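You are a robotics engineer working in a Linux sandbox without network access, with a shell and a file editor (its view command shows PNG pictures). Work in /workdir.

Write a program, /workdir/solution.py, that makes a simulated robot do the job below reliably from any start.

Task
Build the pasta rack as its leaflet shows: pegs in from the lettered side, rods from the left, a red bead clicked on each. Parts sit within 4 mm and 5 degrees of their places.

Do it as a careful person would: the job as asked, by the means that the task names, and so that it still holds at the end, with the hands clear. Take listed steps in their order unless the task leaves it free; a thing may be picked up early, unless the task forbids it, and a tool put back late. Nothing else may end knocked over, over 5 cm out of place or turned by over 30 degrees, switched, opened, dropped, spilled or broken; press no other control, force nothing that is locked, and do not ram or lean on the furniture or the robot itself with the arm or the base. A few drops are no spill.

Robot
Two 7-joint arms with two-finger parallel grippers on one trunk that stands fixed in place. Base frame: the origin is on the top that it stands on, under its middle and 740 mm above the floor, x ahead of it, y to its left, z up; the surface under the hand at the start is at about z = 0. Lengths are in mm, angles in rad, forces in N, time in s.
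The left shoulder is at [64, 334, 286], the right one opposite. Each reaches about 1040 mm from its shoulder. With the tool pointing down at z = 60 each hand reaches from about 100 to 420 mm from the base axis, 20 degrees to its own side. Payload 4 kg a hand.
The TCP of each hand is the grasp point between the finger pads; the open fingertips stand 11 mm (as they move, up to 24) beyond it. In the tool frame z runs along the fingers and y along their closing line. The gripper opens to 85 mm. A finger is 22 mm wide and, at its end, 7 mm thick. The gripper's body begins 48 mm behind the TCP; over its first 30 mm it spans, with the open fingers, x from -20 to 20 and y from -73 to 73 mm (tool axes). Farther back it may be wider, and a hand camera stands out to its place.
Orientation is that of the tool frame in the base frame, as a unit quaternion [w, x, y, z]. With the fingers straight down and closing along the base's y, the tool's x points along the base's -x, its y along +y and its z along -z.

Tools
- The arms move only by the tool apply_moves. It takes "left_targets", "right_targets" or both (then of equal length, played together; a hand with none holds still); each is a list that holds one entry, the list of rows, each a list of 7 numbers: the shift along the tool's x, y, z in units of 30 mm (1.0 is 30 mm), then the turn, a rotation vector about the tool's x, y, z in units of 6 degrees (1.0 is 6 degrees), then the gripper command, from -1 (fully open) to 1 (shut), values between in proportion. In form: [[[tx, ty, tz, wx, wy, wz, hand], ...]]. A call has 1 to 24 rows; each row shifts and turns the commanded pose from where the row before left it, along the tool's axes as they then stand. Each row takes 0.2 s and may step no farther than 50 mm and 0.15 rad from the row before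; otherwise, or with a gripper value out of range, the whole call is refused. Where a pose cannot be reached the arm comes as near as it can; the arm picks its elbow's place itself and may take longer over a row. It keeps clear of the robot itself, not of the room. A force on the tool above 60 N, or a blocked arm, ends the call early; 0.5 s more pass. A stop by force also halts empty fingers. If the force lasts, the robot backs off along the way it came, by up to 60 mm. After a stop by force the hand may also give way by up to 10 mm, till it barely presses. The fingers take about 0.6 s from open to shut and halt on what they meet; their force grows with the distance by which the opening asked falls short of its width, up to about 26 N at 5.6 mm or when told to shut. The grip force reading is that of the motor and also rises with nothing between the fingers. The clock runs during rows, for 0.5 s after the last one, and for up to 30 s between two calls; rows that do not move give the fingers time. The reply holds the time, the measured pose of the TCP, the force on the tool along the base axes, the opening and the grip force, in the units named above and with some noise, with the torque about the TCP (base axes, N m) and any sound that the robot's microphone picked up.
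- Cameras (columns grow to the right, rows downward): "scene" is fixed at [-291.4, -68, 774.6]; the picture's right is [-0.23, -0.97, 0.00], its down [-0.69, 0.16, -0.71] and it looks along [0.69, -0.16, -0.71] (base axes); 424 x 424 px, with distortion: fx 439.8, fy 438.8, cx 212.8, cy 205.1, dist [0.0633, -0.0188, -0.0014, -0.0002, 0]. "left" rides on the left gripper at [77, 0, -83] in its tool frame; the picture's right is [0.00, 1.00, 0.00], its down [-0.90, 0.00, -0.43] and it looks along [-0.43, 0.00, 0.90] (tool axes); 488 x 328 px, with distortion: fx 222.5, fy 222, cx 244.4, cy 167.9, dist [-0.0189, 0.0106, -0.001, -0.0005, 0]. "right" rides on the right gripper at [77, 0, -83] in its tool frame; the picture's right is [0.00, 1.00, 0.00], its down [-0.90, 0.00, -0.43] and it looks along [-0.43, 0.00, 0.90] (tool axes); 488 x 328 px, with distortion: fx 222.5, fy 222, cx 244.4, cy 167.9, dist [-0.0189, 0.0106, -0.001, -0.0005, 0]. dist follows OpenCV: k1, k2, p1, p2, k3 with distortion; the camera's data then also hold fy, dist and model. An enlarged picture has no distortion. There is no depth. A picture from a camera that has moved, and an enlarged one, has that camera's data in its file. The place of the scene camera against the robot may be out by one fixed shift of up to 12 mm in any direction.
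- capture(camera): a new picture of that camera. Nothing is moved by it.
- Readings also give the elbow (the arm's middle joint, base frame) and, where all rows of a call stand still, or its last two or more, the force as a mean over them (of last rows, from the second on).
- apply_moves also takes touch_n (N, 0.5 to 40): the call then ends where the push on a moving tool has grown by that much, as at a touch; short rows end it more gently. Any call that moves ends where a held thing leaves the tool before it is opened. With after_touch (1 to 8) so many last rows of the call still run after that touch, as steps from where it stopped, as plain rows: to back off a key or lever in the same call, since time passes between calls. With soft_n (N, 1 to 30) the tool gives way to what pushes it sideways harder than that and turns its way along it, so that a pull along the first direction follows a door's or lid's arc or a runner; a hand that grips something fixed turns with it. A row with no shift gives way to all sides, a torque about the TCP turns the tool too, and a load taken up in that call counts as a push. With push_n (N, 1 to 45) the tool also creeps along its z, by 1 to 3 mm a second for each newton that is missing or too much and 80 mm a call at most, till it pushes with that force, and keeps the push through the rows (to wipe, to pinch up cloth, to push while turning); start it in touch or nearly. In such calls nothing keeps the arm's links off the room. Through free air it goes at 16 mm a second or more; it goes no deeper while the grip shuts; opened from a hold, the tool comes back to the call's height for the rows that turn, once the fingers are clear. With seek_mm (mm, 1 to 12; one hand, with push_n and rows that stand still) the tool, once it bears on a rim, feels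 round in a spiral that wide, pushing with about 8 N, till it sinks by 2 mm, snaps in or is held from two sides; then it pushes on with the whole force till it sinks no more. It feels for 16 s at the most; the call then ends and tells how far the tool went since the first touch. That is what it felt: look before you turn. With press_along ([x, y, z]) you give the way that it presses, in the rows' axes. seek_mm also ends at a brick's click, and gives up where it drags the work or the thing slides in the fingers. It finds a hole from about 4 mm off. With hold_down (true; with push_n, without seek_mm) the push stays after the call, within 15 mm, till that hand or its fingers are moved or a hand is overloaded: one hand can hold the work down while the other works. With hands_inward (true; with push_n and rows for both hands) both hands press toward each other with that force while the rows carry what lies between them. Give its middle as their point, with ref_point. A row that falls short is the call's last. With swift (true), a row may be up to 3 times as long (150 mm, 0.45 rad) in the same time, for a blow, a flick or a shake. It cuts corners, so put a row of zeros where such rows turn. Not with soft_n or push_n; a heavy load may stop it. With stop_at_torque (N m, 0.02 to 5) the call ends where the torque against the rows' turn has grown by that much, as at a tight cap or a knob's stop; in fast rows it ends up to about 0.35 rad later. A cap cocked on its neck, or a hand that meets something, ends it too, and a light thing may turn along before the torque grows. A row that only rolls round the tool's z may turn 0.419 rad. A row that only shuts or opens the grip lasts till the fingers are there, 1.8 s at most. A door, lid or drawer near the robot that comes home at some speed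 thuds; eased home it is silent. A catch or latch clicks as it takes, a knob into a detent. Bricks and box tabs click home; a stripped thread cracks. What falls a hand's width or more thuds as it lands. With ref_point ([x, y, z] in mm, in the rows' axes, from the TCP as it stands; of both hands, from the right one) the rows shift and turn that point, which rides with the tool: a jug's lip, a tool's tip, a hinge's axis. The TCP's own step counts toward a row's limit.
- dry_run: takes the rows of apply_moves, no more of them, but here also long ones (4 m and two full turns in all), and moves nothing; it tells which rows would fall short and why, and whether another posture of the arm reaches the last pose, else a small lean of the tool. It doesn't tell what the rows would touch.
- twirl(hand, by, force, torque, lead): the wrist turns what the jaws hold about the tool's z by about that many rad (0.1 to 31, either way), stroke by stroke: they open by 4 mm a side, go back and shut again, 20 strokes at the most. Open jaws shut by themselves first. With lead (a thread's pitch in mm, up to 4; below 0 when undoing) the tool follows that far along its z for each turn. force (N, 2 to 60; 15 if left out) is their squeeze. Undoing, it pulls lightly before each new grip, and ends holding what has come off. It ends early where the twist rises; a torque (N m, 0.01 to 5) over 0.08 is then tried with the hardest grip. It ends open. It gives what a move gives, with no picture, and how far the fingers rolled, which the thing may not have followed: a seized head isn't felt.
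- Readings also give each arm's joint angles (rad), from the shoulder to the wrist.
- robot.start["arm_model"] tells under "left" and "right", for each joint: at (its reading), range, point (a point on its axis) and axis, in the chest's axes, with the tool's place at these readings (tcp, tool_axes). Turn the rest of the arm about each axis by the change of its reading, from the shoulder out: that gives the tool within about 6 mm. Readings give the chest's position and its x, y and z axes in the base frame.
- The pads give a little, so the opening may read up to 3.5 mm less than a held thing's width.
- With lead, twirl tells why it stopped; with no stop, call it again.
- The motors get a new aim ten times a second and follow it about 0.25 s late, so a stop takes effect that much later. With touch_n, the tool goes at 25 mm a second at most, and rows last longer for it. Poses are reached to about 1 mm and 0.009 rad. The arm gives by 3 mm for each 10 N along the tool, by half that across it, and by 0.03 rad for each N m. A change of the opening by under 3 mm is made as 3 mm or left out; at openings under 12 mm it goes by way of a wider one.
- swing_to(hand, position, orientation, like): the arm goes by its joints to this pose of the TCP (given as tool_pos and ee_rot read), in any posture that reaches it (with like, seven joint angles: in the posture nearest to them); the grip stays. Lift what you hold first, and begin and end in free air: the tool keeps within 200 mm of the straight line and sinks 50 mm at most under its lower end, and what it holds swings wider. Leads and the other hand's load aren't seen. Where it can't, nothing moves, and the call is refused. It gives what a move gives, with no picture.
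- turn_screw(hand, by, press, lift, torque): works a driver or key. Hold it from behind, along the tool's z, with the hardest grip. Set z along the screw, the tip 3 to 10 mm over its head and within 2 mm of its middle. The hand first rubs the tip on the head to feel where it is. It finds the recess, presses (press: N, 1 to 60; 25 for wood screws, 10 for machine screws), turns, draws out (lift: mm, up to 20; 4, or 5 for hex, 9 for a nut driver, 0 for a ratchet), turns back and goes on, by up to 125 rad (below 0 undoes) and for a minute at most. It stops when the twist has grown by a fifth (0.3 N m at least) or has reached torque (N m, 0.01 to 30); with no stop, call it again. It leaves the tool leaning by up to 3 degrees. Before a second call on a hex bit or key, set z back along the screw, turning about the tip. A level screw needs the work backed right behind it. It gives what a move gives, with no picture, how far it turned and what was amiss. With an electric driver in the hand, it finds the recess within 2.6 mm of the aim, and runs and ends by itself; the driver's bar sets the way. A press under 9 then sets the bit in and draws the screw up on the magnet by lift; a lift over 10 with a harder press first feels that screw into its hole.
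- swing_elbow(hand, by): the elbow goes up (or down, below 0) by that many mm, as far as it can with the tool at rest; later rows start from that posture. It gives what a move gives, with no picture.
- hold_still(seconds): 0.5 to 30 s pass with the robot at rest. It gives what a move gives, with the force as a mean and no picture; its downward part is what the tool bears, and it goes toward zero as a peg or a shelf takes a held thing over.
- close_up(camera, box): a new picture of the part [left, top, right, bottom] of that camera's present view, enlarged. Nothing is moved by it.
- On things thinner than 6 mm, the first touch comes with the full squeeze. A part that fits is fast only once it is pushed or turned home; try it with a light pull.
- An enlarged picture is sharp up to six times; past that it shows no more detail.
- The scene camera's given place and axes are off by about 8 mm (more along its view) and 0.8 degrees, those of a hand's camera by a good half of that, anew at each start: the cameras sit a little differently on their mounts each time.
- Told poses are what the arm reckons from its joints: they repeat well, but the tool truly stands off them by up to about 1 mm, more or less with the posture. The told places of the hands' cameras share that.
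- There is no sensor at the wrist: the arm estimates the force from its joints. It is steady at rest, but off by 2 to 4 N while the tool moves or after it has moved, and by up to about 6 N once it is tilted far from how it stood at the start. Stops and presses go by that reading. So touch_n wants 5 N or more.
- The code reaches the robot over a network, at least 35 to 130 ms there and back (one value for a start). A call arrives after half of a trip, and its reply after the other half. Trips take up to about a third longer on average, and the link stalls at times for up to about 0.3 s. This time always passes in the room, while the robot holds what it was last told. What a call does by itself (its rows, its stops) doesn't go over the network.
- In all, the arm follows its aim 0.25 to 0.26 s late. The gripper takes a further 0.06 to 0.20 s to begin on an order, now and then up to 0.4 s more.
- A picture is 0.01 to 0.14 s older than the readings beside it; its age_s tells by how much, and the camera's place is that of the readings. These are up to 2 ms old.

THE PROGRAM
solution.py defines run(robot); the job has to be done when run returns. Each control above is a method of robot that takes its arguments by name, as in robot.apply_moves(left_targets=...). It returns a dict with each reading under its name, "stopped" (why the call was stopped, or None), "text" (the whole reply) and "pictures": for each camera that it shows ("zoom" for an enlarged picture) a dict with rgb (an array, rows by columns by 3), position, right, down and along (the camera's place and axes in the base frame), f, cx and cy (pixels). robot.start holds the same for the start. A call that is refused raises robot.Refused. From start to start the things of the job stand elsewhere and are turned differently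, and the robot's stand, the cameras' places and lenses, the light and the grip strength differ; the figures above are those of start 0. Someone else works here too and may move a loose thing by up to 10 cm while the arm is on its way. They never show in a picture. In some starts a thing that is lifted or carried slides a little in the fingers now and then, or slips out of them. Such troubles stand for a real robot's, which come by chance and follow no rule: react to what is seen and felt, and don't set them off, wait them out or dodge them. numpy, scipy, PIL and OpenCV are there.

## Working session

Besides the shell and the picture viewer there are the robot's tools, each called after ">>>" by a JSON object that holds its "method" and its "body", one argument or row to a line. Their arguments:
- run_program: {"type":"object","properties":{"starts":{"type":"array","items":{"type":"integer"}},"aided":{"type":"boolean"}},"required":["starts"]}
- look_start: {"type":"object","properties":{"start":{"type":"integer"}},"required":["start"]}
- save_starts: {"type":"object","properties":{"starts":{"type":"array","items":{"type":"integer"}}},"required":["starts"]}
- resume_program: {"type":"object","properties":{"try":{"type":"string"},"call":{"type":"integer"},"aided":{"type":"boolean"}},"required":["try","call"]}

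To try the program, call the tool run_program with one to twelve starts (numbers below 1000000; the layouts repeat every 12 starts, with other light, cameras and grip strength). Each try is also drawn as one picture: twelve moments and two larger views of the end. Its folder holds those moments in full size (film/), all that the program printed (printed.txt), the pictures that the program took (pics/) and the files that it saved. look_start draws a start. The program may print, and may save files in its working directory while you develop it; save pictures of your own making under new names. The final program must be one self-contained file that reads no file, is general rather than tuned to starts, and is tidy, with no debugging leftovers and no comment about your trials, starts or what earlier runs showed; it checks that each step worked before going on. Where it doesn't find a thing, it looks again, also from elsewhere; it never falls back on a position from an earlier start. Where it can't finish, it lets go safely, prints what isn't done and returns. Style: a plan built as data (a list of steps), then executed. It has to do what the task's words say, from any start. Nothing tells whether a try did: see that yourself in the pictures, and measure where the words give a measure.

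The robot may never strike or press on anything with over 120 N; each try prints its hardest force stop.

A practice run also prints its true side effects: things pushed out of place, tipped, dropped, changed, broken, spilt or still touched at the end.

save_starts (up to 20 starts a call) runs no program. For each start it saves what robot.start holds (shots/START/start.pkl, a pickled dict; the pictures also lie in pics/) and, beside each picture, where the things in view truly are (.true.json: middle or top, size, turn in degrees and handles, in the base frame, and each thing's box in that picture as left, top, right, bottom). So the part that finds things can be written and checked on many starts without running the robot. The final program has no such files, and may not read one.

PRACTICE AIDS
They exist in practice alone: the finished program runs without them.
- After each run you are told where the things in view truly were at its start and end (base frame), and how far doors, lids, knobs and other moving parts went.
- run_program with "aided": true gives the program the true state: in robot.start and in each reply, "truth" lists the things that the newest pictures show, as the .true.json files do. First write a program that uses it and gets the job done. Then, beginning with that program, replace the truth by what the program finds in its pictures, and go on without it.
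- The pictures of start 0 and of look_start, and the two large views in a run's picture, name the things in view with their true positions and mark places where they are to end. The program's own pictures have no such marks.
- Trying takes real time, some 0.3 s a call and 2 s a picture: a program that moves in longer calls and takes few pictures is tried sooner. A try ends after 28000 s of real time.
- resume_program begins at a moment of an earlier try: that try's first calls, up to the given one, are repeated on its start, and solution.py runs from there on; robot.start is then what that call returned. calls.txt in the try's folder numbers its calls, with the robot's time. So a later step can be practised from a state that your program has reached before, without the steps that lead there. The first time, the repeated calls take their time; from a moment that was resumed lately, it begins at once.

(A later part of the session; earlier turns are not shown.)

```bash
cd /workdir && cat src/c_fit.py src/d_arms.py
```

```text
# ------------------------------------------------------------------ pictures and edge fitting

class Loose:
    """A pose that a fit may adjust, each of its six freedoms by about its leeway.

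    The freedoms are along and about the axes of the pivot, a pose given like T itself.
    """

    def __init__(self, T, leeway, pivot=None, start=(0, 0, 0, 0, 0, 0)):
        self.pivot = T if pivot is None else pivot
        self.rest, self.leeway, self.d = inv(self.pivot) @ T, np.array(leeway, float), np.array(start, float)
        self.doubt = self.leeway.copy()

    @property
    def T(self):
        return self.pivot @ twist(self.d) @ self.rest

    @property
    def strain(self):
        return ((self.d / np.maximum(self.leeway, 1e-6)) ** 2).sum()


class View:
    """One picture, with where its camera stood and what the robot hid in it."""

    def __init__(self, picture, mount, hand=None, lens=None, opening=0.0, balls=np.zeros((0, 4))):
        self.rgb = np.asarray(picture["rgb"])
        self.height, self.width = self.rgb.shape[:2]
        axes = np.column_stack([picture["right"], picture["down"], picture["along"]])
        self.told = pose(picture["position"], Rotation.from_matrix(axes).as_matrix())
        self.f = np.array([picture["f"], picture.get("fy", picture["f"])], float)
        self.centre = np.array([picture["cx"], picture["cy"]], float) - 0.5
        self.dist = picture.get("dist")
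        self.mount, self.hand, self.lens, self.opening, self.balls = mount, hand, lens, opening, balls
        self.slack = Loose(np.eye(4), (0.3, 0.3, 0.3, 0.06, 0.06, 0.06))
        self.blurred = {}

    @property
    def camera(self):
        return self.told @ self.mount.T @ self.slack.T

    @property
    def tool(self):
        """The pose of the tool that bears this camera."""
        return self.told @ inv(self.lens)

    def of(self, T):
        return inv(self.camera) @ T

    def of_held(self, T):
        return inv(self.lens @ self.mount.T) @ T

    def hides(self, seen, margin=1.5):
        """Which points, given in the camera's frame, lie behind a part of the robot."""
        balls = carry(inv(self.camera), self.balls[:, :3])
        length = np.linalg.norm(seen, axis=1, keepdims=True)
        along = seen / length @ balls.T
        hidden = (((balls ** 2).sum(1) - along ** 2 < self.balls[:, 3] ** 2) & (along > 0) & (along < length)).any(1)
        if self.hand:
            camera = self.lens @ self.mount.T
            for centre, half in finger_shape(self.opening).boxes:
                hidden |= behind_box(camera[:3, 3], carry(camera, seen), centre, half + margin)
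        return hidden

    def pixels(self, q):
        """Pixels of points given in the camera's frame; far outside for what is out of sight."""
        depth = np.maximum(q[..., 2:], 1e-3)
        xy = q[..., :2] / depth
        r2 = (xy ** 2).sum(-1, keepdims=True)
        if self.dist is not None:
            k1, k2, p1, p2 = self.dist[:4]
            x, y = xy[..., :1], xy[..., 1:]
            xy = xy * (1 + k1 * r2 + k2 * r2 ** 2) + np.concatenate(
                [2 * p1 * x * y + p2 * (r2 + 2 * x * x), 2 * p2 * x * y + p1 * (r2 + 2 * y * y)], -1)
        return np.where(r2 < 2.5, xy * self.f + self.centre, -1e4)

    def project(self, points):
        return self.pixels(carry(inv(self.camera), points))

    def inside(self, uv, border=2):
        return ((uv >= border) & (uv <= np.array([self.width, self.height]) - 1 - border)).all(-1)


def sample(image, uv):
    uv = np.asarray(uv, np.float32)
    flat = uv.reshape(-1, 2)
    rows = -(-len(flat) // 1000)
    padded = np.zeros((max(rows, 1) * 1000, 2), np.float32)
    padded[:len(flat)] = flat
    out = cv2.remap(image, padded.reshape(-1, 1000, 2), None, cv2.INTER_LINEAR, borderMode=cv2.BORDER_REPLICATE)
    return out.reshape((-1,) + image.shape[2:])[:len(flat)].reshape(uv.shape[:-1] + image.shape[2:])


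def behind_box(eye, points, centre, half):
    """Whether the sight line from the eye to each point passes through an upright box."""
    ray = points - eye
    ray = np.where(np.abs(ray) < 1e-9, 1e-9, ray)
    a, b = (centre - half - eye) / ray, (centre + half - eye) / ray
    enter, leave = np.minimum(a, b).max(-1), np.maximum(a, b).min(-1)
    return (enter < leave) & (enter < 1) & (leave > 0)


class Sight:
    """A shape in a view; place() gives its pose in that camera's frame."""

    def __init__(self, view, shape, place, screens=()):
        self.view, self.shape, self.place, self.screens = view, shape, place, screens

    def outline(self):
        """The points of the shape's edges that should show, with their tangents and edge numbers."""
        T = self.place()
        points, tangents, edge = self.shape.outline(inv(T)[:3, 3])
        seen = carry(T, points)
        keep = self.view.inside(self.view.pixels(seen), 4) & ~self.view.hides(seen)
        for shape, place, margin in self.screens:
            back = inv(place())
            for centre, half in shape.boxes:
                keep &= ~behind_box(back[:3, 3], carry(back, seen), centre, half + margin)
        return points[keep], tangents[keep], edge[keep]

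    def profiles(self, reach):
        """Edge strength across each outline point, out to reach mm on both sides."""
        points, tangents, edge = self.outline()
        T, view = self.place(), self.view
        uv = view.pixels(carry(T, points))
        along = view.pixels(carry(T, points + tangents * 0.1)) - uv
        along /= np.linalg.norm(along, axis=1, keepdims=True) + 1e-9
        normal = along[:, ::-1] * (1, -1)
        scale = view.f[0] / np.median(carry(T, points)[:, 2]) if len(points) else 1.0
        span = max(reach * scale, 2.5)
        step = max(0.5, round(span / 7.5) / 4)
        offsets = np.arange(-np.ceil(span / step), np.ceil(span / step) + 1) * step
        if step not in view.blurred:
            view.blurred[step] = cv2.GaussianBlur(view.rgb.astype(np.float32), (0, 0), max(0.8, step))
        image = view.blurred[step]
        line = uv[:, None] + offsets[:, None] * normal[:, None]
        gap = max(0.75, step) * normal[:, None]
        sides = [sum(sample(image, line + side * gap + k * along[:, None]) for k in (-2, 0, 2)) / 3
                 for side in (-1, 1)]
        change = (sides[1] - sides[0]) / (np.maximum(sides[0], sides[1]).mean(-1, keepdims=True) + 25)
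        grey = change.mean(-1)
        strength = np.sqrt(grey ** 2 + 4 * ((change - grey[..., None]) ** 2).mean(-1))
        steep = np.linalg.norm(sides[1] - sides[0], axis=-1)
        strength[~view.inside(line)] = 0
        return points, edge, uv, normal, offsets, strength, steep, scale

    def match(self, reach):
        """Pairs each outline point with the likeliest edge in the picture."""
        points, edge, uv, normal, offsets, strength, steep, self.scale = self.profiles(reach)
        peak = np.zeros_like(strength)
        peak[:, 1:-1] = (steep[:, 1:-1] >= steep[:, :-2]) & (steep[:, 1:-1] > steep[:, 2:])
        worth = np.sqrt(np.minimum(strength, 0.25))
        shared = np.zeros_like(worth)
        for number in np.unique(edge):
            rows = edge == number
            shared[rows] = cv2.blur(worth[rows], (3, 9))
        score = peak * (strength > 0.02) * worth * shared * np.exp(-0.8 * (offsets / offsets[-1]) ** 2)
        best = np.clip(score.argmax(1), 1, len(offsets) - 2)
        rows = np.arange(len(points))
        found = score[rows, best] > 0
        a, b, c = (steep[rows, best + k] for k in (-1, 0, 1))
        fine = np.clip(0.5 * (a - c) / np.minimum(a - 2 * b + c, -1e-6), -0.5, 0.5)
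        offset = offsets[best] + fine * (offsets[1] - offsets[0])
        self.points, self.normal, self.target = points, normal, uv + offset[:, None] * normal
        self.trust = np.minimum(strength[rows, best] / 0.1, 1.0) * found

    def errors(self):
        return ((self.view.pixels(carry(self.place(), self.points)) - self.target) * self.normal).sum(1)


class Fit(namedtuple("Fit", "support weakest count")):
    @property
    def good(self):
        return self.support > 0.55 and self.weakest > 0.17 and self.count >= 20


def fit(sights, looses, reaches=(6, 4, 2.5, 1.5, 1, 0.7)):
    """Adjusts the loose poses till the shapes' edges lie on the pictures' edges.

    Tells what share of the edges was met: in all, and among those that bear on the worst freedom.
    """
    free = [(loose, k) for loose in looses for k in range(6) if loose.leeway[k] > 0]
    leeway = np.array([loose.leeway[k] for loose, k in free])
    for reach in reaches:
        for sight in sights:
            sight.match(reach)
        scale = np.concatenate([np.full(len(s.points), s.scale) for s in sights])
        trust = np.concatenate([s.trust for s in sights])
        noise = 1.5 + 0.6 * scale
        errors = np.concatenate([s.errors() for s in sights])
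        slopes = np.zeros((len(errors), len(free)))
        for column, (loose, k) in enumerate(free):
            loose.d[k] += 0.01
            slopes[:, column] = (np.concatenate([s.errors() for s in sights]) - errors) / 0.01
            loose.d[k] -= 0.01
        slopes[np.abs(slopes) > 1e3] = 0
        now = np.array([loose.d[k] for loose, k in free])
        step = np.zeros(len(free))
        for share, pull in ((1.0, 0.1), (0.6, 0.1), (0.4, 0.1), (0.3, 0.1), (0.25, 0.1), (0.25, 1.0)):
            width = np.maximum(share * reach * scale, 0.6 + 0.1 * scale)
            weight = trust / noise ** 2 / (1 + ((errors + slopes @ step) / width) ** 2) ** 2
            hessian = slopes.T @ (slopes * weight[:, None]) + np.diag(pull / leeway ** 2)
            step = -np.linalg.solve(hessian, slopes.T @ (weight * errors) + pull * now / leeway ** 2)
        for (loose, k), change, doubt in zip(free, step, np.sqrt(np.diag(np.linalg.inv(hessian)))):
            loose.d[k] += change
            loose.doubt[k] = doubt
    met = np.minimum(2 * trust, 1) / (1 + ((errors + slopes @ step) / (0.8 + 0.6 * scale)) ** 4)
    slopes, blind = slopes / noise[:, None], np.eye(len(free)) / 1.5 ** 2
    shares = np.linalg.eigvals(np.linalg.solve(slopes.T @ slopes + blind, slopes.T @ (slopes * met[:, None]) + blind))
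    return Fit(met.sum() / max(len(met), 1), shares.real.min(), len(met))


def best_fit(sights, guesses, enough=0.9):
    """Fits from one guess after another, till one is good enough, and gives the best.

    A guess is a handicap and a loose pose; sights(loose) gives the sights that depend on it.
    """
    best = -np.inf, None, None
    for handicap, loose in guesses:
        result = fit(sights(loose), [loose])
        score = (result.support + result.weakest) / 2 - handicap - 0.01 * loose.strain
        if score > best[0]:
            best = score, loose, result
        if score > enough:
            break
    return best[1:]


# ------------------------------------------------------------------ the arms' kinematics and bulk

WRIST = 309.5
LIMIT_MARGIN = 0.12
TRUNK = np.array([[0, 0, 25, 55], [0, 0, 65, 50], [-50, 0, 80, 50]] + [[-45, 0, z, 34] for z in range(120, 1150, 40)], float)


def hand_balls(opening):
    """Balls (x, y, z, radius) in the tool's frame that fill the hand."""
    tip, pad = tip_reach(opening), opening / 2
    outer = np.array([0, 53.5 + 0.11 * opening, -64 - 0.22 * opening])
    knuckle, root = np.array([0, pad + 26, tip - 53]), np.array([0, 13, -78])
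    finger = [(x, pad + 3.5, tip - 3.5, 3.8) for x in (-7.5, 0, 7.5)]
    finger += [(x, pad + 6.5, tip - z, 7.2) for x in (-4.5, 4.5) for z in (12, 22, 32)]
    finger += [(*(knuckle + (outer - knuckle) * s), 10.5) for s in (0, 0.25, 0.5, 0.75, 1)]
    finger += [(*(np.array([x, pad + 7.5, tip - 43]) * (1 - s) + s * (root + x * X)), 8)
               for x in (-9, 9) for s in (0, 0.25, 0.5)]
    finger += [(0, pad + 16, tip - 49, 10), (0, 22, -72, 23), (64, 33, -151, 24), (-40, 12, -100, 23)]
    finger = np.array(finger, float)
    body = [(0, 0, -68, 23), (0, 0, -122, 48), (83, 0, -96, 25), (55, 0, -112, 15), (64, 0, -151, 22)]
    body += [(0, 0, z, 48) for z in (-165, -200, -235, -270)]
    return np.vstack([finger, finger * (1, -1, 1, 1), body])


def spin(axis, angles):
    K = np.cross(np.eye(3), axis)
    return np.eye(3) + np.sin(angles)[:, None, None] * K + (1 - np.cos(angles))[:, None, None] * (K @ K)


class Arm:
    """One arm's kinematics, for many postures at once."""

    def __init__(self, model, chest):
        self.at = np.array(model["at"])
        self.low, self.high = np.array(model["range"]).T
        self.axis = unit(np.array(model["axis"]) @ chest[:3, :3].T)
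        self.point = carry(chest, model["point"])
        axes = Rotation.from_matrix(np.array(model["tool_axes"]).T).as_matrix()
        self.home = chest @ pose(model["tcp"], axes)
        self.shoulder = np.r_[self.point[0, :2], self.point[1, 2]]
        self.upper, self.fore = (np.linalg.norm(self.point[k + 2] - self.point[k]) for k in (1, 3))
        turns, _ = self.links(np.zeros((1, 7)))
        upright = np.array([turns[k][0] @ self.axis[k] for k in range(7)])
        self.sense = np.sign([upright[k, 1 if k % 2 else 2] for k in range(7)])
        self.upright = self.tool(np.zeros((1, 7)))[0, :3, :3]
        self.column = np.array([(*self.shoulder[:2], z, 52) for z in range(20, 240, 35)] + [(*self.shoulder, 70)])

    def links(self, q):
        R, t, turns, shifts = np.eye(3)[None], np.zeros((1, 3)), [], []
        for k in range(7):
            step = spin(self.axis[k], q[:, k] - self.at[k])
            t = t + (R @ (self.point[k] - step @ self.point[k])[..., None])[..., 0]
            R = R @ step
            turns.append(R)
            shifts.append(t)
        return turns, shifts

    def tool(self, q, links=None):
        turns, shifts = links or self.links(q)
        T = np.tile(np.eye(4), (len(q), 1, 1))
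        T[:, :3, :3], T[:, :3, 3] = turns[6], shifts[6]
        return T @ self.home

    def solve(self, T, q, rounds=6):
        """The postures nearest to q that put the tool at T, and which of them truly do."""
        for k in range(rounds + 1):
            turns, shifts = links = self.links(q)
            now = self.tool(q, links)
            error = np.hstack([(T[:3, 3] - now[:, :3, 3]) / 300,
                               0.5 * np.cross(now[:, :3, :3], T[:3, :3], axis=-2).sum(-1)])
            if k == rounds or np.abs(error).max() < 3e-4:
                break
            axes = np.stack([R @ a for R, a in zip(turns, self.axis)], 1)
            points = np.stack([R @ p + t for R, t, p in zip(turns, shifts, self.point)], 1)
            J = np.concatenate([np.cross(axes, now[:, None, :3, 3] - points) / 300, axes], 2)
            pull = np.linalg.solve(J.transpose(0, 2, 1) @ J + 1e-3 * np.eye(6), error[..., None])
            q = q + np.clip((J @ pull)[..., 0], -0.3, 0.3)
        return q, (np.abs(error).max(1) < 3e-3) & (self.room(q) > 0)

    def room(self, q):
        """How far the postures stay from the joints' limits, beyond a margin."""
        return np.minimum(q - self.low, self.high - q).min(-1) - LIMIT_MARGIN

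    def stretch(self, T):
        """How awkward the wrist's distance from the shoulder is: 0 at best, 1 at the limits."""
        span = np.linalg.norm(T[..., :3, 3] - WRIST * T[..., :3, 2] - self.shoulder, axis=-1)
        least = np.sqrt(self.upper ** 2 + self.fore ** 2 + 2 * self.upper * self.fore * np.cos(self.high[3] - LIMIT_MARGIN))
        most = self.upper + self.fore - 12
        return ((2 * span - least - most) / (most - least)) ** 4

    def postures(self, T, swivels=(0, -20, 20, -40, 40, -65, 65)):
        """Postures for a tool pose, with the elbow swung by these angles from its highest place."""
        reach = T[:3, 3] - WRIST * T[:3, 2] - self.shoulder
        span = np.linalg.norm(reach)
        if not abs(self.upper - self.fore) + 20 < span < self.upper + self.fore - 12:
            return np.zeros((0, 7))
        axes = facing(X, reach, Z + 1e-3 * X)[:3, :3]
        ahead = (self.upper ** 2 - self.fore ** 2 + span ** 2) / (2 * span)
        swivel, shoulder, wrist = np.array(list(itertools.product(np.radians(swivels), (1, -1), (1, -1)))).T
        elbow = ahead * axes[:, 2] + np.sqrt(self.upper ** 2 - ahead ** 2) * (
            np.cos(swivel)[:, None] * axes[:, 0] + np.sin(swivel)[:, None] * axes[:, 1])
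        R, angles = np.eye(3)[None], []
        for way, sign in ((elbow, shoulder), (reach - elbow, 1), (T[:3, :3] @ self.upright.T[:, 2], wrist)):
            local = (R.transpose(0, 2, 1) @ unit(way)[..., None])[..., 0]
            angles += [np.arctan2(sign * local[:, 1], sign * local[:, 0]), sign * np.arccos(np.clip(local[:, 2], -1, 1))]
            R = R @ spin(Z, angles[-2]) @ spin(Y, angles[-1])
        rest = R.transpose(0, 2, 1) @ T[:3, :3] @ self.upright.T
        q = np.column_stack(angles + [np.arctan2(rest[:, 1, 0], rest[:, 0, 0])]) * self.sense
        q, good = self.solve(T, q[self.room(q) > -0.1]) if (self.room(q) > -0.1).any() else (q, np.zeros(len(q), bool))
        return q[good]

    def hop(self, start, goal, longest):
        """The next posture on the way to goal such that no part of the arm dips lower than a swing allows."""
        for count in range(int(np.abs(goal - start).max() / longest) + 1, 30):
            q = np.linspace(start, start + (goal - start) / count, 9)
            tool, limbs = self.tool(q)[:, 2, 3], self.balls(q, np.zeros((0, 4)))[0][:, 6:, 2].min(1)
            ends = min(tool[0], tool[-1])
            if tool.min() > ends - 25 and limbs.min() > min(ends + 5, limbs[0] - 30):
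                break
        return goal if count == 1 else q[-1]

    def balls(self, q, tool_balls):
        """Centres and radii of the balls that fill the arm's links and what its tool bears."""
        turns, shifts = links = self.links(q)
        shoulder, elbow, wrist = (turns[k] @ self.point[k] + shifts[k] for k in (1, 3, 5))
        limbs = [shoulder + (elbow - shoulder) * s for s in np.linspace(0.15, 1, 7)]
        limbs += [elbow + (wrist - elbow) * s for s in np.linspace(0.2, 1, 6)]
        T = self.tool(q, links)
        borne = tool_balls[:, :3] @ T[:, :3, :3].transpose(0, 2, 1) + T[:, None, :3, 3]
        radii = np.r_[62, 56, 54, 54, 56, 62, 72, 60, 52, 48, 48, 50, 58, tool_balls[:, 3]]
        return np.concatenate([np.stack(limbs, 1), borne], 1), radii


LIMB_BALLS = 13


def box_gaps(box, centres, radii):
    """How far each ball stays from a placed box."""
    beyond = np.abs(carry(box[0], centres)) - box[1]
    return np.linalg.norm(np.maximum(beyond, 0), axis=-1) + np.minimum(beyond.max(-1), 0) - radii


class Space:
    """The room that one arm has among boxes, walls and other balls.

    Its tool bears the hand's balls and the load's; the load may touch the boxes called mates.
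    """

    def __init__(self, arm, hand, load, boxes, mates, walls, others):
        self.arm, self.tool_balls, self.walls, self.others = arm, np.vstack([hand, load]), walls, others
        self.bare = LIMB_BALLS + len(hand)
        self.boxes = [(box, np.inf) for box in boxes] + [(box, self.bare) for box in mates]
        self.top = max((box[2][1][2] for box, _ in self.boxes), default=0)

    def surroundings(self, centres, radii, first=0):
        """For each set of balls, its least distance from the table, the walls and the boxes."""
        padded = radii + np.where(radii > 40, 10, 0)
        gaps = centres[..., 2] - radii + np.where(np.arange(len(radii)) + first < self.bare, 0.5, 6)
        for normal, offset in self.walls:
            gaps = np.minimum(gaps, offset - centres @ normal - padded)
        rows, columns = np.nonzero(centres[..., 2] - padded < self.top + 30)
        near, size, least = centres[rows, columns], padded[columns], gaps[rows, columns]
        if len(near):
            reach = size[:, None] + 30
            lowest, highest = near - reach, near + reach
            bottom, top = lowest.min(0), highest.max(0)
            for box, limit in self.boxes:
                low, high = box[2]
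                if (top > low).all() and (bottom < high).all():
                    close = np.nonzero(((highest > low) & (lowest < high)).all(1) & (columns + first < limit))[0]
                    least[close] = np.minimum(least[close], box_gaps(box, near[close], size[close]))
            gaps[rows, columns] = least
        return gaps.min(1)

    def tool_clearance(self, poses):
        """The clearance of the hand and its load alone, at each of the tool's poses."""
        poses = np.array(poses)
        centres = self.tool_balls[:, :3] @ poses[:, :3, :3].transpose(0, 2, 1) + poses[:, None, :3, 3]
        return self.surroundings(centres, self.tool_balls[:, 3], LIMB_BALLS)

    def clearance(self, q):
        centres, radii = self.arm.balls(q, self.tool_balls)
        least = self.surroundings(centres, radii)
        for balls, first, margin in ((self.others, 0, 14), (self.arm.column, 8, 8)):
            part = centres[:, first:]
            square = (part ** 2).sum(-1)[..., None] - 2 * part @ balls[:, :3].T + (balls[:, :3] ** 2).sum(-1)
            distance = np.sqrt(np.maximum(square, 0)) - balls[:, 3]
            least = np.minimum(least, (distance.min(2) - radii[first:]).min(1) - margin)
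        own = np.linalg.norm(centres[:, LIMB_BALLS:, None] - centres[:, None, :8], axis=-1) - radii[:8]
        return np.minimum(np.minimum(least, (own.min(2) - radii[LIMB_BALLS:]).min(1)), 30)

    def follow(self, poses, starts=None):
        """Postures along straight moves through the poses: (postures, step, joint), and a cost for each."""
        path = [poses[0]]
        for a, b in zip(poses, poses[1:]):
            far, angle = apart(a, b)
            count = int(max(far / 25, angle / 8)) + 1
            path += [glide(a, b, (k + 1) / count) for k in range(count)]
        q = self.arm.postures(poses[0]) if starts is None else starts
        trail, least = q[:, None][:, :0], np.full(len(q), np.inf)
        for T in path:
            if not len(q):
                break
            new, good = self.arm.solve(T, q)
            least = np.minimum(least, self.clearance(new))
            good &= (least > 0) & (np.abs(new - q).max(1) < 0.5)
            trail, q, least = np.concatenate([trail, new[:, None]], 1)[good], new[good], least[good]
        if not len(q):
            return trail, least
        strain = np.maximum(0.35 - self.arm.room(trail).min(1), 0) * 4
        strain += np.maximum(0.3 - np.abs(trail[..., 5]).min(1), 0) * 4 + np.maximum(0.6 - trail[..., 3].min(1), 0) * 4
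        return trail, strain + np.maximum(12 - least, 0) * 0.15 + np.abs(trail[:, -1] - trail[:, 0]).max(1) * 0.5

    def route(self, start, goal, random):
        """Postures from start to goal with clear straight swings between them, or None."""
        ends = np.array([start, goal])
        spare = np.minimum(self.clearance(ends) - 1.5, 22)

        def clear(a, b):
            q = np.linspace(a, b, int(np.abs(b - a).max() / 0.035) + 2)
            away = np.abs(q[:, None] - ends).max(2)
            needed = np.minimum((spare + 60 * np.maximum(away - 0.05, 0)).min(1), 22)
            return all((self.clearance(q[k::4]) >= needed[k::4]).all() for k in (2, 0, 1, 3) if len(q) > k)

        if clear(start, goal):
            return [start, goal]
        trees = [[[start]], [[goal]]]
        low, high = self.arm.low + LIMIT_MARGIN, self.arm.high - LIMIT_MARGIN
        for attempt in range(900):
            mine, theirs = trees[attempt % 2], trees[1 - attempt % 2]
            aim = np.clip(start + (goal - start) * random.random() + random.normal(0, 0.25 + attempt / 400, 7), low, high)
            trail = min(mine, key=lambda t: np.linalg.norm(t[-1] - aim))
            new = trail[-1] + (aim - trail[-1]) * min(1, 0.6 / np.linalg.norm(aim - trail[-1]))
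            if clear(trail[-1], new):
                mine.append(trail + [new])
                link = min(theirs, key=lambda t: np.linalg.norm(t[-1] - new))
                if clear(new, link[-1]):
                    way = (trail + [new] + link[::-1])[::1 if attempt % 2 == 0 else -1]
                    return shorten(way, clear, random)
        return None


def glide(A, B, share):
    """The pose part of the way along a straight, evenly turning move."""
    return pose(A[:3, 3] + (B[:3, 3] - A[:3, 3]) * share, between(A, B, share)[:3, :3])


def shorten(way, clear, random):
    for _ in range(12):
        k = 0
        while k < len(way) - 2:
            if clear(way[k], way[k + 2]):
                del way[k + 1]
            else:
                k += 1
        if len(way) > 2:
            k = random.integers(1, len(way) - 1)
            new = way[k] + (way[k - 1] + way[k + 1] - 2 * way[k]) * 0.2
            if clear(way[k - 1], new) and clear(new, way[k + 1]):
                way[k] = new
    return way


def placed_boxes(shape, T, margin=0.0):
    """A shape's boxes as the clearance test wants them."""
    boxes = []
    for centre, half in shape.boxes:
        frame, extent = T @ pose(centre), np.abs(T[:3, :3]) @ (half + margin)
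        boxes.append((inv(frame), half + margin, (frame[:3, 3] - extent, frame[:3, 3] + extent)))
    return boxes


def filling_balls(load):
    """Balls that fill a load: a thing and its pose in the tool's frame."""
    balls = [np.zeros((0, 4))]
    for centre, half in load[0].shape.boxes if load else ():
        radius = min(half.min(), 15)
        spacing = max(radius, 8) * (1 if np.median(half) < 40 else 2.5)
        axes = [np.linspace(radius - h, h - radius, int(np.ceil((h - radius) / spacing)) + 1) for h in half]
        points = carry(load[1], centre + np.array(list(itertools.product(*axes))))
        balls.append(np.column_stack([points, np.full(len(points), radius)]))
    return np.vstack(balls)
```

```bash
cd /workdir && cat src/e_rig.py
```

```text
# ------------------------------------------------------------------ driving the robot

OPEN = 85.0
Way = namedtuple("Way", "hand poses trail cost")


class Rig:
    """The robot's arms and cameras, and what is known of the things round them."""

    def __init__(self, robot):
        self.robot, self.reading = robot, robot.start
        chest = pose(robot.start["chest position"], Rotation.from_matrix(np.array(robot.start["chest axes"]).T).as_matrix())
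        self.arms = {hand: Arm(robot.start["arm_model"][hand], chest) for hand in HANDS}
        self.mounts = {hand: Loose(np.eye(4), (5, 5, 12, 0.6, 0.6, 0.6)) for hand in HANDS}
        self.lens = {hand: inv(self.tool(hand)) @ View(robot.start["pictures"][hand], None).told for hand in HANDS}
        for lens in self.lens.values():
            lens[1, 3] = 0.0
        self.aim = {hand: self.tool(hand) for hand in HANDS}
        self.bias = {hand: np.eye(4) for hand in HANDS}
        self.asked = {hand: OPEN for hand in HANDS}
        self.load = {hand: None for hand in HANDS}
        self.things, self.walls, self.edges, self.busy = [], [], [], set()
        self.random = np.random.default_rng(0)

    # readings

    def tool(self, hand):
        w, x, y, z = self.reading[hand + "_ee_rot"]
        return pose(self.reading[hand + "_tool_pos"], Rotation.from_quat([x, y, z, w]).as_matrix())

    def sighted(self, hand):
        """The tool's pose as its camera reckons it."""
        return self.tool(hand) @ self.bias[hand]

    def joints(self, hand):
        return np.array(self.reading[hand + "_joint angles"])

    def opening(self, hand):
        return self.reading[hand + "_grip_width"]

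    def force(self, hand):
        return np.array(self.reading[hand + "_wrist_force"])

    def call(self, name, **arguments):
        self.reading = getattr(self.robot, name)(**arguments)
        return self.reading["stopped"]

    # room

    def body(self, hand, q=None):
        """The balls that fill an arm with its load, as it stands or in the given postures."""
        q = self.joints(hand)[None] if q is None else q
        borne = np.vstack([hand_balls(self.opening(hand)), filling_balls(self.load[hand])])
        centres, radii = self.arms[hand].balls(q, borne)
        return np.column_stack([centres.reshape(-1, 3), np.tile(radii, len(q))])

    def fixed(self, hand):
        """The other arm's balls, if it is busy and can't make room."""
        return self.body(other(hand)) if other(hand) in self.busy else None

    def space(self, hand, opening=None, load=None, things=None, mates=(), partner=None):
        """The room for one arm among things; partner holds the other arm's balls, if it is to count."""
        held = [entry[0] for entry in (load, *self.load.values()) if entry]
        things = [thing for thing in (self.things if things is None else things) if thing not in held]
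        boxes, touched = ([box for thing in things if (thing in mates) == wanted for box in placed_boxes(thing.shape, thing.T)]
                          for wanted in (False, True))
        others = [TRUNK, self.arms[other(hand)].column] + ([] if partner is None else [partner])
        opening = self.opening(hand) if opening is None else opening
        return Space(self.arms[hand], hand_balls(opening), filling_balls(load), boxes, touched, self.walls, np.vstack(others))

    def way(self, hand, poses, space, starts=None):
        """The best posture for straight moves through the poses, or None."""
        trail, cost = space.follow(poses, starts)
        if not len(trail):
            return None
        arm = self.arms[hand]
        elbow = arm.balls(trail[:, 0], np.zeros((0, 4)))[0][:, 6]
        cost = cost + (arm.shoulder[2] + arm.upper - elbow[:, 2]) / 300
        cost = cost + 0.3 * np.abs(trail[:, 0] - self.joints(hand)).max(1) + 0.1 * np.abs(trail[:, 0, [0, 2, 4]]).sum(1)
        return Way(hand, poses, trail[cost.argmin()], cost.min())

    # moves

    def rows(self, hand, poses, step, count=None):
        rows, now = [], self.aim[hand]
        for target in poses:
            far, angle = apart(now, target)
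            steps, start = count or int(max(far / step, angle / min(6, step / 4))) + 1, now
            for k in range(steps):
                new = glide(start, target, (k + 1) / steps)
                d = untwist(inv(now) @ new)
                rows.append(([float(v) for v in np.r_[d[:3] / 30, d[3:] / 6, 1 - 2 * self.asked[hand] / OPEN]], new))
                now = new
        return rows

    def play(self, rows, **options):
        """Plays each hand's rows together, and tells why they were stopped, if they were."""
        for k in range(0, len(next(iter(rows.values()))), 24):
            targets = {hand + "_targets": [[row for row, _ in part[k:k + 24]]] for hand, part in rows.items()}
            stopped = self.call("apply_moves", **targets, **options)
            for hand, part in rows.items():
                aim = part[k:k + 24][-1][1]
                astray = stopped or "push_n" in options or apart(aim, self.tool(hand))[0] > 15
                self.aim[hand] = self.tool(hand) if astray else aim
            if stopped and "left the tool" in stopped:
                raise Trouble("a part slipped out of the fingers")
            if stopped:
                return stopped
        return None

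    def slide(self, hand, *poses, step=30, **options):
        """Moves the tool straight through the poses."""
        return self.play({hand: self.rows(hand, poses, step)}, **options)

    def trimmed(self, hand, T):
        """The aim that brings the tool, as its camera reckons it, to T."""
        return T @ inv(self.bias[hand])

    def settle(self, hand, T, point):
        """Moves the tool to T, and shifts it till a point that rides on it is where T puts it."""
        aim = self.trimmed(hand, T)
        for _ in range(4):
            self.slide(hand, aim, step=6)
            error = carry(T, point) - carry(self.sighted(hand), point)
            if np.linalg.norm(error) < 0.55:
                break
            aim = moved(aim, np.clip(error, -3, 3) * 0.8)
        return self.aim[hand]

    def grip(self, hand, opening):
        self.asked[hand] = opening
        self.play({hand: self.rows(hand, [self.aim[hand]], 30)})
        return self.opening(hand)

    def swing(self, hand, T, q):
        x, y, z, w = Rotation.from_matrix(T[:3, :3]).as_quat()
        stopped = self.call("swing_to", hand=hand, position=[float(v) for v in T[:3, 3]],
                            orientation=[float(v) for v in (w, x, y, z)], like=[float(v) for v in q])
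        self.aim[hand] = self.tool(hand) if stopped else T
        return stopped

    def travel(self, way):
        """Takes an arm through free air to a way's first pose; the other arm makes room if it must."""
        hand, partner = way.hand, other(way.hand)
        alone = self.space(hand, load=self.load[hand])
        needed = self.body(hand, way.trail[::2])
        for attempt in range(3):
            if partner in self.busy or self.space(partner, load=self.load[partner], things=[], partner=needed).clearance(
                    self.joints(partner)[None])[0] > 10:
                space = self.space(hand, load=self.load[hand], partner=self.body(partner))
                route = space.route(self.joints(hand), way.trail[0], self.random)
                if route:
                    return self.follow(hand, route, way.poses[0])
                route = alone.route(self.joints(hand), way.trail[0], self.random)
                if not route or partner in self.busy:
                    break
                needed = self.body(hand, np.vstack([np.linspace(a, b, 8) for a, b in zip(route, route[1:])] + [way.trail[::2]]))
            self.park(partner, needed)
        raise Trouble("no clear route for the %s arm" % hand)

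    def park(self, hand, avoid=np.zeros((0, 4))):
        """Puts an arm up where it is clear of the other arm and of the given balls."""
        arm, now, partner = self.arms[hand], self.joints(hand), self.body(other(hand))
        choices = np.array([(a, b * sign, 0 if sign > 0 else np.sign(now[2]) * 2.8, c, now[4] / 2, d, now[6])
                            for a in np.linspace(-2.8, 2.8, 15) for b in (-0.3, 0, 0.3, 0.6) for sign in (1, -1)
                            for c in (0.9, 1.5) for d in (1.2, -1.2)])
        space = self.space(hand, load=self.load[hand], partner=partner)
        choices = choices[(space.clearance(choices) > 29) & (arm.tool(choices)[:, 2, 3] > 400)]
        wide = self.space(hand, load=self.load[hand], things=[], partner=np.vstack([partner, avoid + (0, 0, 0, 30)]))
        for q in sorted(choices, key=lambda q: np.abs(q - now).max() + 0.3 * np.abs(q - now).sum()):
            route = wide.clearance(q[None])[0] > 20 and space.route(now, q, self.random)
            if route:
                return self.follow(hand, route, arm.tool(q[None])[0])
        raise Trouble("no place to rest the %s arm" % hand)

    def follow(self, hand, route, end):
        """Swings along a route in hops that the arm will make as asked, and in shorter ones where those are refused."""
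        arm, now, longest = self.arms[hand], route[0], 1.1
        for corner in route[1:]:
            while now is not corner:
                q = arm.hop(now, corner, longest)
                try:
                    stopped = self.swing(hand, end if q is route[-1] else arm.tool(q[None])[0], q)
                except self.robot.Refused as refusal:
                    note("refused", self, hand, q)
                    longest = np.abs(q - now).max() / 1.9
                    if longest < 0.06:
                        raise Trouble("the %s arm refused a swing: %s" % (hand, refusal))
                    continue
                if stopped:
                    raise Trouble("the %s arm was stopped on its way: %s" % (hand, stopped))
                if np.abs(self.joints(hand) - q).max() > 0.25: note("astray", self, hand, q)
                if np.abs(self.joints(hand) - q).max() > 0.5:
                    raise Trouble("the %s arm took a way of its own" % hand)
                now, longest = q, 1.1

    # pictures

    def view(self, picture, hand):
        balls = [self.body(other(hand)), self.body(hand)[:LIMB_BALLS], TRUNK] + [arm.column for arm in self.arms.values()]
        view = View(picture, self.mounts[hand], hand, self.lens[hand], self.opening(hand), np.vstack(balls))
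        self.bias[hand] = shift(*(inv(self.tool(hand)) @ view.tool)[:3, 3])
        return view

    def would_see(self, hand, points, opening, load=None):
        """Which points, given in the tool's frame, the hand's camera sees past its fingers and its load."""
        lens, whole = self.lens[hand] @ self.mounts[hand].T, View(self.robot.start["pictures"][hand], None)
        shows = whole.inside(whole.pixels(carry(inv(lens), points)), 15)
        for shape, T in [(finger_shape(opening), pose())] + ([(load[0].shape, load[1])] if load else []):
            for centre, half in shape.boxes:
                shows &= ~behind_box(carry(inv(T), lens[:3, 3]), carry(inv(T), points), centre, half + 1)
        return shows

    def look(self, hand, points=None, border=15):
        """A picture from a hand's camera, enlarged to the given points with a border in mm."""
        if points is not None:
            whole = View(self.robot.start["pictures"][hand], None)
            seen = carry(inv(self.tool(hand) @ self.lens[hand] @ self.mounts[hand].T), points)
            uv = whole.pixels(seen)
            uv, pad = uv[uv[:, 0] > -1e3], border * whole.f[0] / max(np.median(seen[:, 2]), 50)
            if len(uv):
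                size = np.array([whole.width, whole.height])
                low, high = np.clip(uv.min(0) - pad, 0, size), np.clip(uv.max(0) + pad, 0, size)
                span = size * np.clip(((high - low) / size).max(), 0.2, 1)
                low = np.clip((low + high - span) / 2, 0, size - span)
                if span[0] < 0.9 * size[0]:
                    box = [int(v) for v in np.r_[low, low + span]]
                    return self.view(self.robot.close_up(camera=hand, box=box)["pictures"]["zoom"], hand)
        return self.view(self.robot.capture(camera=hand)["pictures"][hand], hand)

    def viewpoint(self, hand, target, along, distance, down):
        """The tool pose from which the camera looks along that way at the target."""
        along = unit(along)
        return facing(target - along * distance, along, np.cross(down, along)) @ inv(self.lens[hand] @ self.mounts[hand].T)
```

```bash
cd /workdir && cat src/f_plan.py
```

```text
# ------------------------------------------------------------------ the plan

Step = namedtuple("Step", "name kind seat way depth mates")


def leaflet_steps():
    """The steps in the leaflet's order.

    Each gives a part's seat in the foot's frame, its way in (in its own frame), how far that goes,
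    and the parts that it goes onto.
    """
    sides, bars = (("left", -SOCKET_X), ("right", SOCKET_X)), ("left cross bar", "right cross bar")
    bar_z = SOCKET_FLOOR + POST_LENGTH - BAR_SINK
    rod_z, face = bar_z + BAR_HOLE_Z, SOCKET_X + BAR_SIDE
    steps = [Step(side + " post", "post", shift(x, 0, SOCKET_FLOOR), -Z, SOCKET_TOP - SOCKET_FLOOR, ("foot",)) for side, x in sides]
    steps += [Step(side + " peg", "peg", facing((x, -SOCKET_SIDE, PEG_Z), Y, Z), Z, PEG_SHANK, ("foot",)) for side, x in sides]
    steps += [Step(side + " cross bar", "bar", shift(x, 0, bar_z), -Z, BAR_SINK, (side + " post",)) for side, x in sides]
    steps += [Step("rod %d" % n, "rod", facing((-face, y, rod_z), X, Z), Z, ROD_SHAFT, bars) for n, y in enumerate(BAR_HOLES, 1)]
    steps += [Step("bead %d" % n, "bead", facing((ROD_SHAFT - face - BEAD_SINK, y, rod_z), X, Z), -Z, BEAD_SINK, ("rod %d" % n,))
              for n, y in enumerate(BAR_HOLES, 1)]
    return steps


# ------------------------------------------------------------------ grasps

Grasp = namedtuple("Grasp", "G width tilt cost")
Grip = namedtuple("Grip", "closing width depth points")

GRIPS = {"foot": [Grip(X, 42, 16, [(x, 0, 39) for x in (-SOCKET_X, SOCKET_X)])],
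         "post": [Grip(closing, width, 12, [(0, 0, z) for z in (100, 75, 130, 165, 45, 195)]) for closing, width in ((Y, 30), (X, 18))],
         "bar": [Grip(X, 28, 14, [(0, y, 30) for y in (-30, 30, -45, 45, 0)]), Grip(Z, 43, 12, [(0, y, 21.5) for y in (-45, 45)])],
         "peg": [Grip(Y, 16, 6, [(0, 0, -14), (0, 0, -17)])],
         "rod": [Grip(Y, 20, 7, [(0, 0, -11), (0, 0, -14)]), Grip(Y, 10, 7, [(0, 0, z) for z in (115, 60, 170)])],
         "bead": [Grip(Y, 22, 9, [(0, 0, 12)])]}
SYMMETRY = {"foot": 1, "post": 2, "bar": 2, "peg": 18, "rod": 18, "bead": 18}
RESTING = {"foot": pose(), "post": facing((0, 0, 9), X, Z), "bar": pose(), "bead": pose(),
           "peg": facing((0, 0, 8), X, Z), "rod": facing((0, 0, 10), X, Z)}
TILTS = (0, 15, -15, 27, -27, 38, -38, 48, -48, 58, -58)
BEST_TILT = {"post": 45, "peg": 30, "bar": 0, "rod": 30, "bead": 0}
GAPE = 12.0
STANDOFF = {"post": 12.0, "peg": 8.0, "bar": 12.0, "rod": 10.0, "bead": 30.0}
LANDMARKS = {"post": [(0, 0, -10), (0, 0, 10)], "bar": [(0, -105, BAR_HEIGHT), (0, 105, BAR_HEIGHT)], "bead": [(0, 0, -28)],
             "peg": [(0, 0, PEG_SHANK + 8), (0, 0, PEG_SHANK - 10)], "rod": [(0, 0, ROD_SHAFT + 10)]}


def alike(kind, T):
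    """The poses in which a part is just as it is in T."""
    return [T @ turn(Z, 360 * k / SYMMETRY[kind]) for k in range(SYMMETRY[kind])]


def leaning(point, down, toward, tilt, camera, depth, width):
    """The tool's pose with its fingers leaning from down to toward and pinching the point.

    Their lowest corner lies depth beyond the point; camera tells on which side that is.
    """
    sine, cosine, sign = np.sin(np.radians(abs(tilt))), np.cos(np.radians(tilt)), np.sign(tilt) or 1
    z, x = cosine * down + sign * sine * toward, cosine * toward - sign * sine * down
    behind = depth * sine / cosine
    ahead = min(depth * cosine / max(sine, 1e-6), 22 / cosine - behind)
    corner = np.array(point, float) + depth * down - sign * (ahead - behind) / 2 * toward
    return facing(corner + sign * 11 * x - tip_reach(width) * z, z, camera * x)


def grasps(kind, T):
    """The ways to take a part that rests at T, with the tool's pose in the part's frame."""
    up = np.round(T[2, :3])
    middle = Thing(kind, pose()).middle
    found = []
    for closing, width, depth, points in GRIPS[kind]:
        if closing @ up != 0:
            continue
        balls, boxes = hand_balls(width + GAPE), placed_boxes(SHAPES[kind], pose())
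        for point, tilt, camera in itertools.product(points, TILTS, (1, -1)):
            G = leaning(point, -up, np.cross(up, closing), tilt, camera, min(depth, carry(T, point)[2] - 2), width)
            if min(box_gaps(box, carry(G, balls[:, :3]), balls[:, 3]).min() for box in boxes) > 1:
                found.append(Grasp(G, width, abs(tilt), np.linalg.norm((point - middle) * (1 - up ** 2)) / 100))
    return found


def tool_path(step, seat, G):
    """The tool's poses from before the entry to the seat, and back off the seated part."""
    before = seat @ pose(-step.way * (step.depth + STANDOFF[step.kind] + 20))
    return [before @ G, seat @ G, seat @ G @ shift(z=-45)]


class Planner:
    """Chooses hands, grasps and places for the rig."""

    def __init__(self, rig):
        self.rig = rig

    def in_sight(self, hand, kind, grasp):
        """Whether the hand's camera sees what it must while it fits a part held like that."""
        shows = self.rig.would_see(hand, carry(inv(grasp.G), LANDMARKS[kind]), grasp.width)
        return shows.any() if kind == "bar" else shows.all()

    def fittings(self, step, foot, rest, things, hands=HANDS):
        """Likely ways to fit a part that rests like that: (cost, hand, grasp, seat), best first."""
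        found, seats = [], alike(step.kind, foot @ step.seat)
        for hand in hands:
            spaces = {}
            for grasp in grasps(step.kind, rest):
                if not self.in_sight(hand, step.kind, grasp):
                    continue
                paths = np.array([tool_path(step, seat, grasp.G) for seat in seats])
                stretch = self.rig.arms[hand].stretch(paths).max(1)
                good = np.nonzero((stretch < 1) & (paths[:, 0, 2, 2] < 0.3))[0]
                if len(good):
                    if grasp.width not in spaces:
                        spaces[grasp.width] = self.rig.space(hand, grasp.width + GAPE / 2, things=things)
                    room = spaces[grasp.width].tool_clearance(paths[good].reshape(-1, 4, 4)).reshape(-1, 3).min(1)
                    cost = stretch[good] + np.maximum(8 - room, 0) / 8 + abs(grasp.tilt - BEST_TILT[step.kind]) / 25
                    cost += grasp.cost / 2 + (1 + paths[good, 0, 2, 2]) / 2
                    found += [(c, hand, grasp, seats[k]) for c, k, r in zip(cost, good, room) if r > 0.5]
        return sorted(found, key=lambda entry: entry[0])

    def fit_way(self, step, hand, grasp, seat, things, rack, partner=None):
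        load = (Thing(step.kind, seat), inv(grasp.G))
        path = tool_path(step, seat, grasp.G)
        way = self.rig.way(hand, path[:2], self.rig.space(hand, grasp.width, load, things, rack, partner))
        bare = self.rig.space(hand, grasp.width + GAPE / 2, things=things, partner=partner)
        return way and self.rig.way(hand, path[1:], bare, way.trail[-1:]) and way

    def pick_way(self, hand, thing, T, grasp, things):
        """The way down to a thing that lies at T and up again with it."""
        at = T @ grasp.G
        space = self.rig.space(hand, grasp.width + GAPE, things=[t for t in things if t is not thing], partner=self.rig.fixed(hand))
        if self.rig.arms[hand].stretch(at) < 1 and space.tool_clearance([at])[0] > 0:
            for back in (-at[:3, 2] * 55 + 25 * Z, 70 * Z):
                way = self.rig.way(hand, [moved(at, back), at, moved(at, 70 * Z)], space)
                if way:
                    return way
        return None

    def lies(self, thing):
        return [T for T in alike(thing.kind, thing.T) if T[2, :3] @ thing.T[2, :3] > 0.999]

    def direct(self, step, foot, thing, rack, hands=HANDS):
        """The best way to take the thing from where it lies straight to its seat, or None."""
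        things, found, picks = [t for t in self.rig.things if t is not thing], [], {}
        options = [(cost + self.rig.arms[hand].stretch(T @ grasp.G), hand, grasp, seat, k, T)
                   for cost, hand, grasp, seat in self.fittings(step, foot, thing.T, things, hands)
                   for k, T in enumerate(self.lies(thing))]
        failed = set()
        for cost, hand, grasp, seat, k, T in sorted(options, key=lambda option: option[0]):
            if (hand, id(grasp), id(seat)) in failed:
                continue
            if (hand, id(grasp), k) not in picks:
                picks[hand, id(grasp), k] = self.pick_way(hand, thing, T, grasp, things)
            pick = picks[hand, id(grasp), k]
            way = pick and self.fit_way(step, hand, grasp, seat, things, rack, self.rig.fixed(hand))
            if way:
                spun = inv(foot @ step.seat) @ seat
                found.append((cost + (pick.cost + way.cost) / 2, pick, T @ inv(spun), grasp._replace(G=spun @ grasp.G)))
            elif pick:
                failed.add((hand, id(grasp), id(seat)))
            if len(found) == 4:
                break
        return min(found, key=lambda entry: entry[0], default=None)

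    def backing(self, hand, rod):
        """The way to a grip on a fitted rod's head, and that grasp; or None."""
        rig = self.rig
        space = rig.space(hand, 20 + GAPE / 2, things=[t for t in rig.things if t is not rod], partner=rig.fixed(hand))
        options = [(T @ grasp.G, grasp) for grasp in grasps("rod", RESTING["rod"]) if grasp.width == 20
                   and grasp.G[2, 2] > 0.4 for T in alike("rod", rod.T)]
        poses = np.array([T for T, _ in options])
        room = space.tool_clearance(poses)
        costs = rig.arms[hand].stretch(poses) + np.maximum(6 - room, 0) / 6 + (1 + poses[:, 2, 2]) / 2
        for k in np.argsort(costs):
            at, grasp = options[k]
            way = room[k] > 0.5 and rig.way(hand, [at @ shift(z=-55), at], space)
            if way:
                return way, grasp._replace(G=inv(rod.T) @ at)
        return None

    def picks(self, thing, count=6):
        """For each hand, some of the plainest ways to pick a thing up: (cost, way, pose, grasp)."""
        found = []
        for hand in HANDS:
            if hand in self.rig.busy:
                continue
            options = [(self.rig.arms[hand].stretch(T @ grasp.G) + grasp.tilt / 40 + grasp.cost, T, grasp)
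                       for grasp in grasps(thing.kind, thing.T) for T in self.lies(thing)[::3]]
            ways = ((cost, self.pick_way(hand, thing, T, grasp, self.rig.things), T, grasp)
                    for cost, T, grasp in sorted(options, key=lambda option: option[0]))
            found += itertools.islice(((cost + way.cost / 2, way, T, grasp) for cost, way, T, grasp in ways if way), count)
        return sorted(found, key=lambda entry: entry[0])

    def gaps(self, thing, poses, things):
        """How far the thing, at each pose, would be from the things, the robot's stands and the table's edges."""
        balls = filling_balls((thing, pose()))
        centres, radii = balls[:, :3] @ poses[:, :3, :3].transpose(0, 2, 1) + poses[:, None, :3, 3], balls[:, 3]
        gaps = [box_gaps(box, centres, radii) for t in things if t is not thing for box in placed_boxes(t.shape, t.T)]
        gaps += [np.linalg.norm(centres[..., :2] - ball[:2], axis=-1) - ball[3] - radii - 15
                 for ball in (TRUNK[0], TRUNK[2], *(arm.column[0] for arm in self.rig.arms.values()))]
        gaps += [offset - centres @ normal - radii - 25 for normal, offset in self.rig.walls + self.rig.edges]
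        return np.min(gaps, axis=0).min(1)

    def put_way(self, hand, thing, T, grasp):
        at, others = T @ grasp.G, [t for t in self.rig.things if t is not thing]
        partner = self.rig.fixed(hand)
        way = self.rig.way(hand, [moved(at, 70 * Z), at], self.rig.space(hand, grasp.width + GAPE, things=others, partner=partner))
        laden = self.rig.space(hand, grasp.width, (thing, inv(grasp.G)), others, partner=partner)
        return way if way and laden.clearance(way.trail[:1])[0] > 0 else None

    def spots(self, thing, T, keep_clear):
        """Free places on the table for a thing that rests as it does at T, and a cost for each."""
        rest = moved(T, -Thing(thing.kind, T).middle * (1, 1, 0))
        rest[2, 3] -= carry(rest, corners(thing.shape))[:, 2].min()
        poses = np.array([on_table(x, y, yaw) @ rest for x in range(60, 760, 45) for y in range(-720, 721, 45)
                          for yaw in range(0, 360, 30)])
        gaps = self.gaps(thing, poses, self.rig.things + keep_clear)
        return poses[gaps > 25], np.maximum(70 - gaps[gaps > 25], 0) / 45

    def detour(self, thing, keep_clear, finals=None, suits=lambda T: True, picks=None):
        """A way to set the thing down where it suits: (pick, its pose, grasp, new pose), or None.

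        finals lists the (hand, grasp) by which it should be easy to take from there.
        """
        options = []
        for cost, pick, T, grasp in self.picks(thing) if picks is None else picks:
            poses, costs = self.spots(thing, T, keep_clear)
            stretch = self.rig.arms[pick.hand].stretch(poses @ grasp.G)
            onward = np.min([self.rig.arms[hand].stretch(poses @ final.G) for hand, final in finals], 0) if finals else 0 * stretch
            costs = cost + costs + 2 * stretch + 2 * onward + np.linalg.norm(poses[:, :3, 3] - T[:3, 3], axis=1) / 500
            costs += 0.3 * (1 - (poses[:, :3, :3] * T[:3, :3]).sum((1, 2)) / 3) + self.rig.random.random(len(poses)) * 0.3
            good = np.nonzero((stretch < 1) & (onward < 1))[0]
            options += [(costs[k], pick, T, grasp, poses[k]) for k in good[np.argsort(costs[good])[:25]]]
        for cost, pick, T, grasp, spot in sorted(options, key=lambda option: option[0])[:80]:
            if self.put_way(pick.hand, thing, spot, grasp) and suits(spot):
                return pick, T, grasp, spot
        return None

    def staging(self, step, foot, thing, rack, keep_clear, hands=HANDS):
        """A detour after which the thing can go straight to its seat."""
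        others = [t for t in self.rig.things if t is not thing]
        finals = {(hand, id(grasp)): (hand, grasp) for _, hand, grasp, _ in self.fittings(step, foot, thing.T, others, hands)[::-1]}

        def suits(T):
            was, thing.T = thing.T, T
            found = self.direct(step, foot, thing, rack, hands)
            thing.T = was
            return found

        return self.detour(thing, keep_clear, list(finals.values()), suits) if finals else None


def site(foot):
    """The room on the table that the work on the rack needs."""
    shape = Shape().bulk((0, 0, 30), (310, 140, 60))
    for x in (-SOCKET_X, SOCKET_X):
        shape.bulk((x, -95, 30), (70, 90, 60))
    return Thing("site", foot, shape)
```

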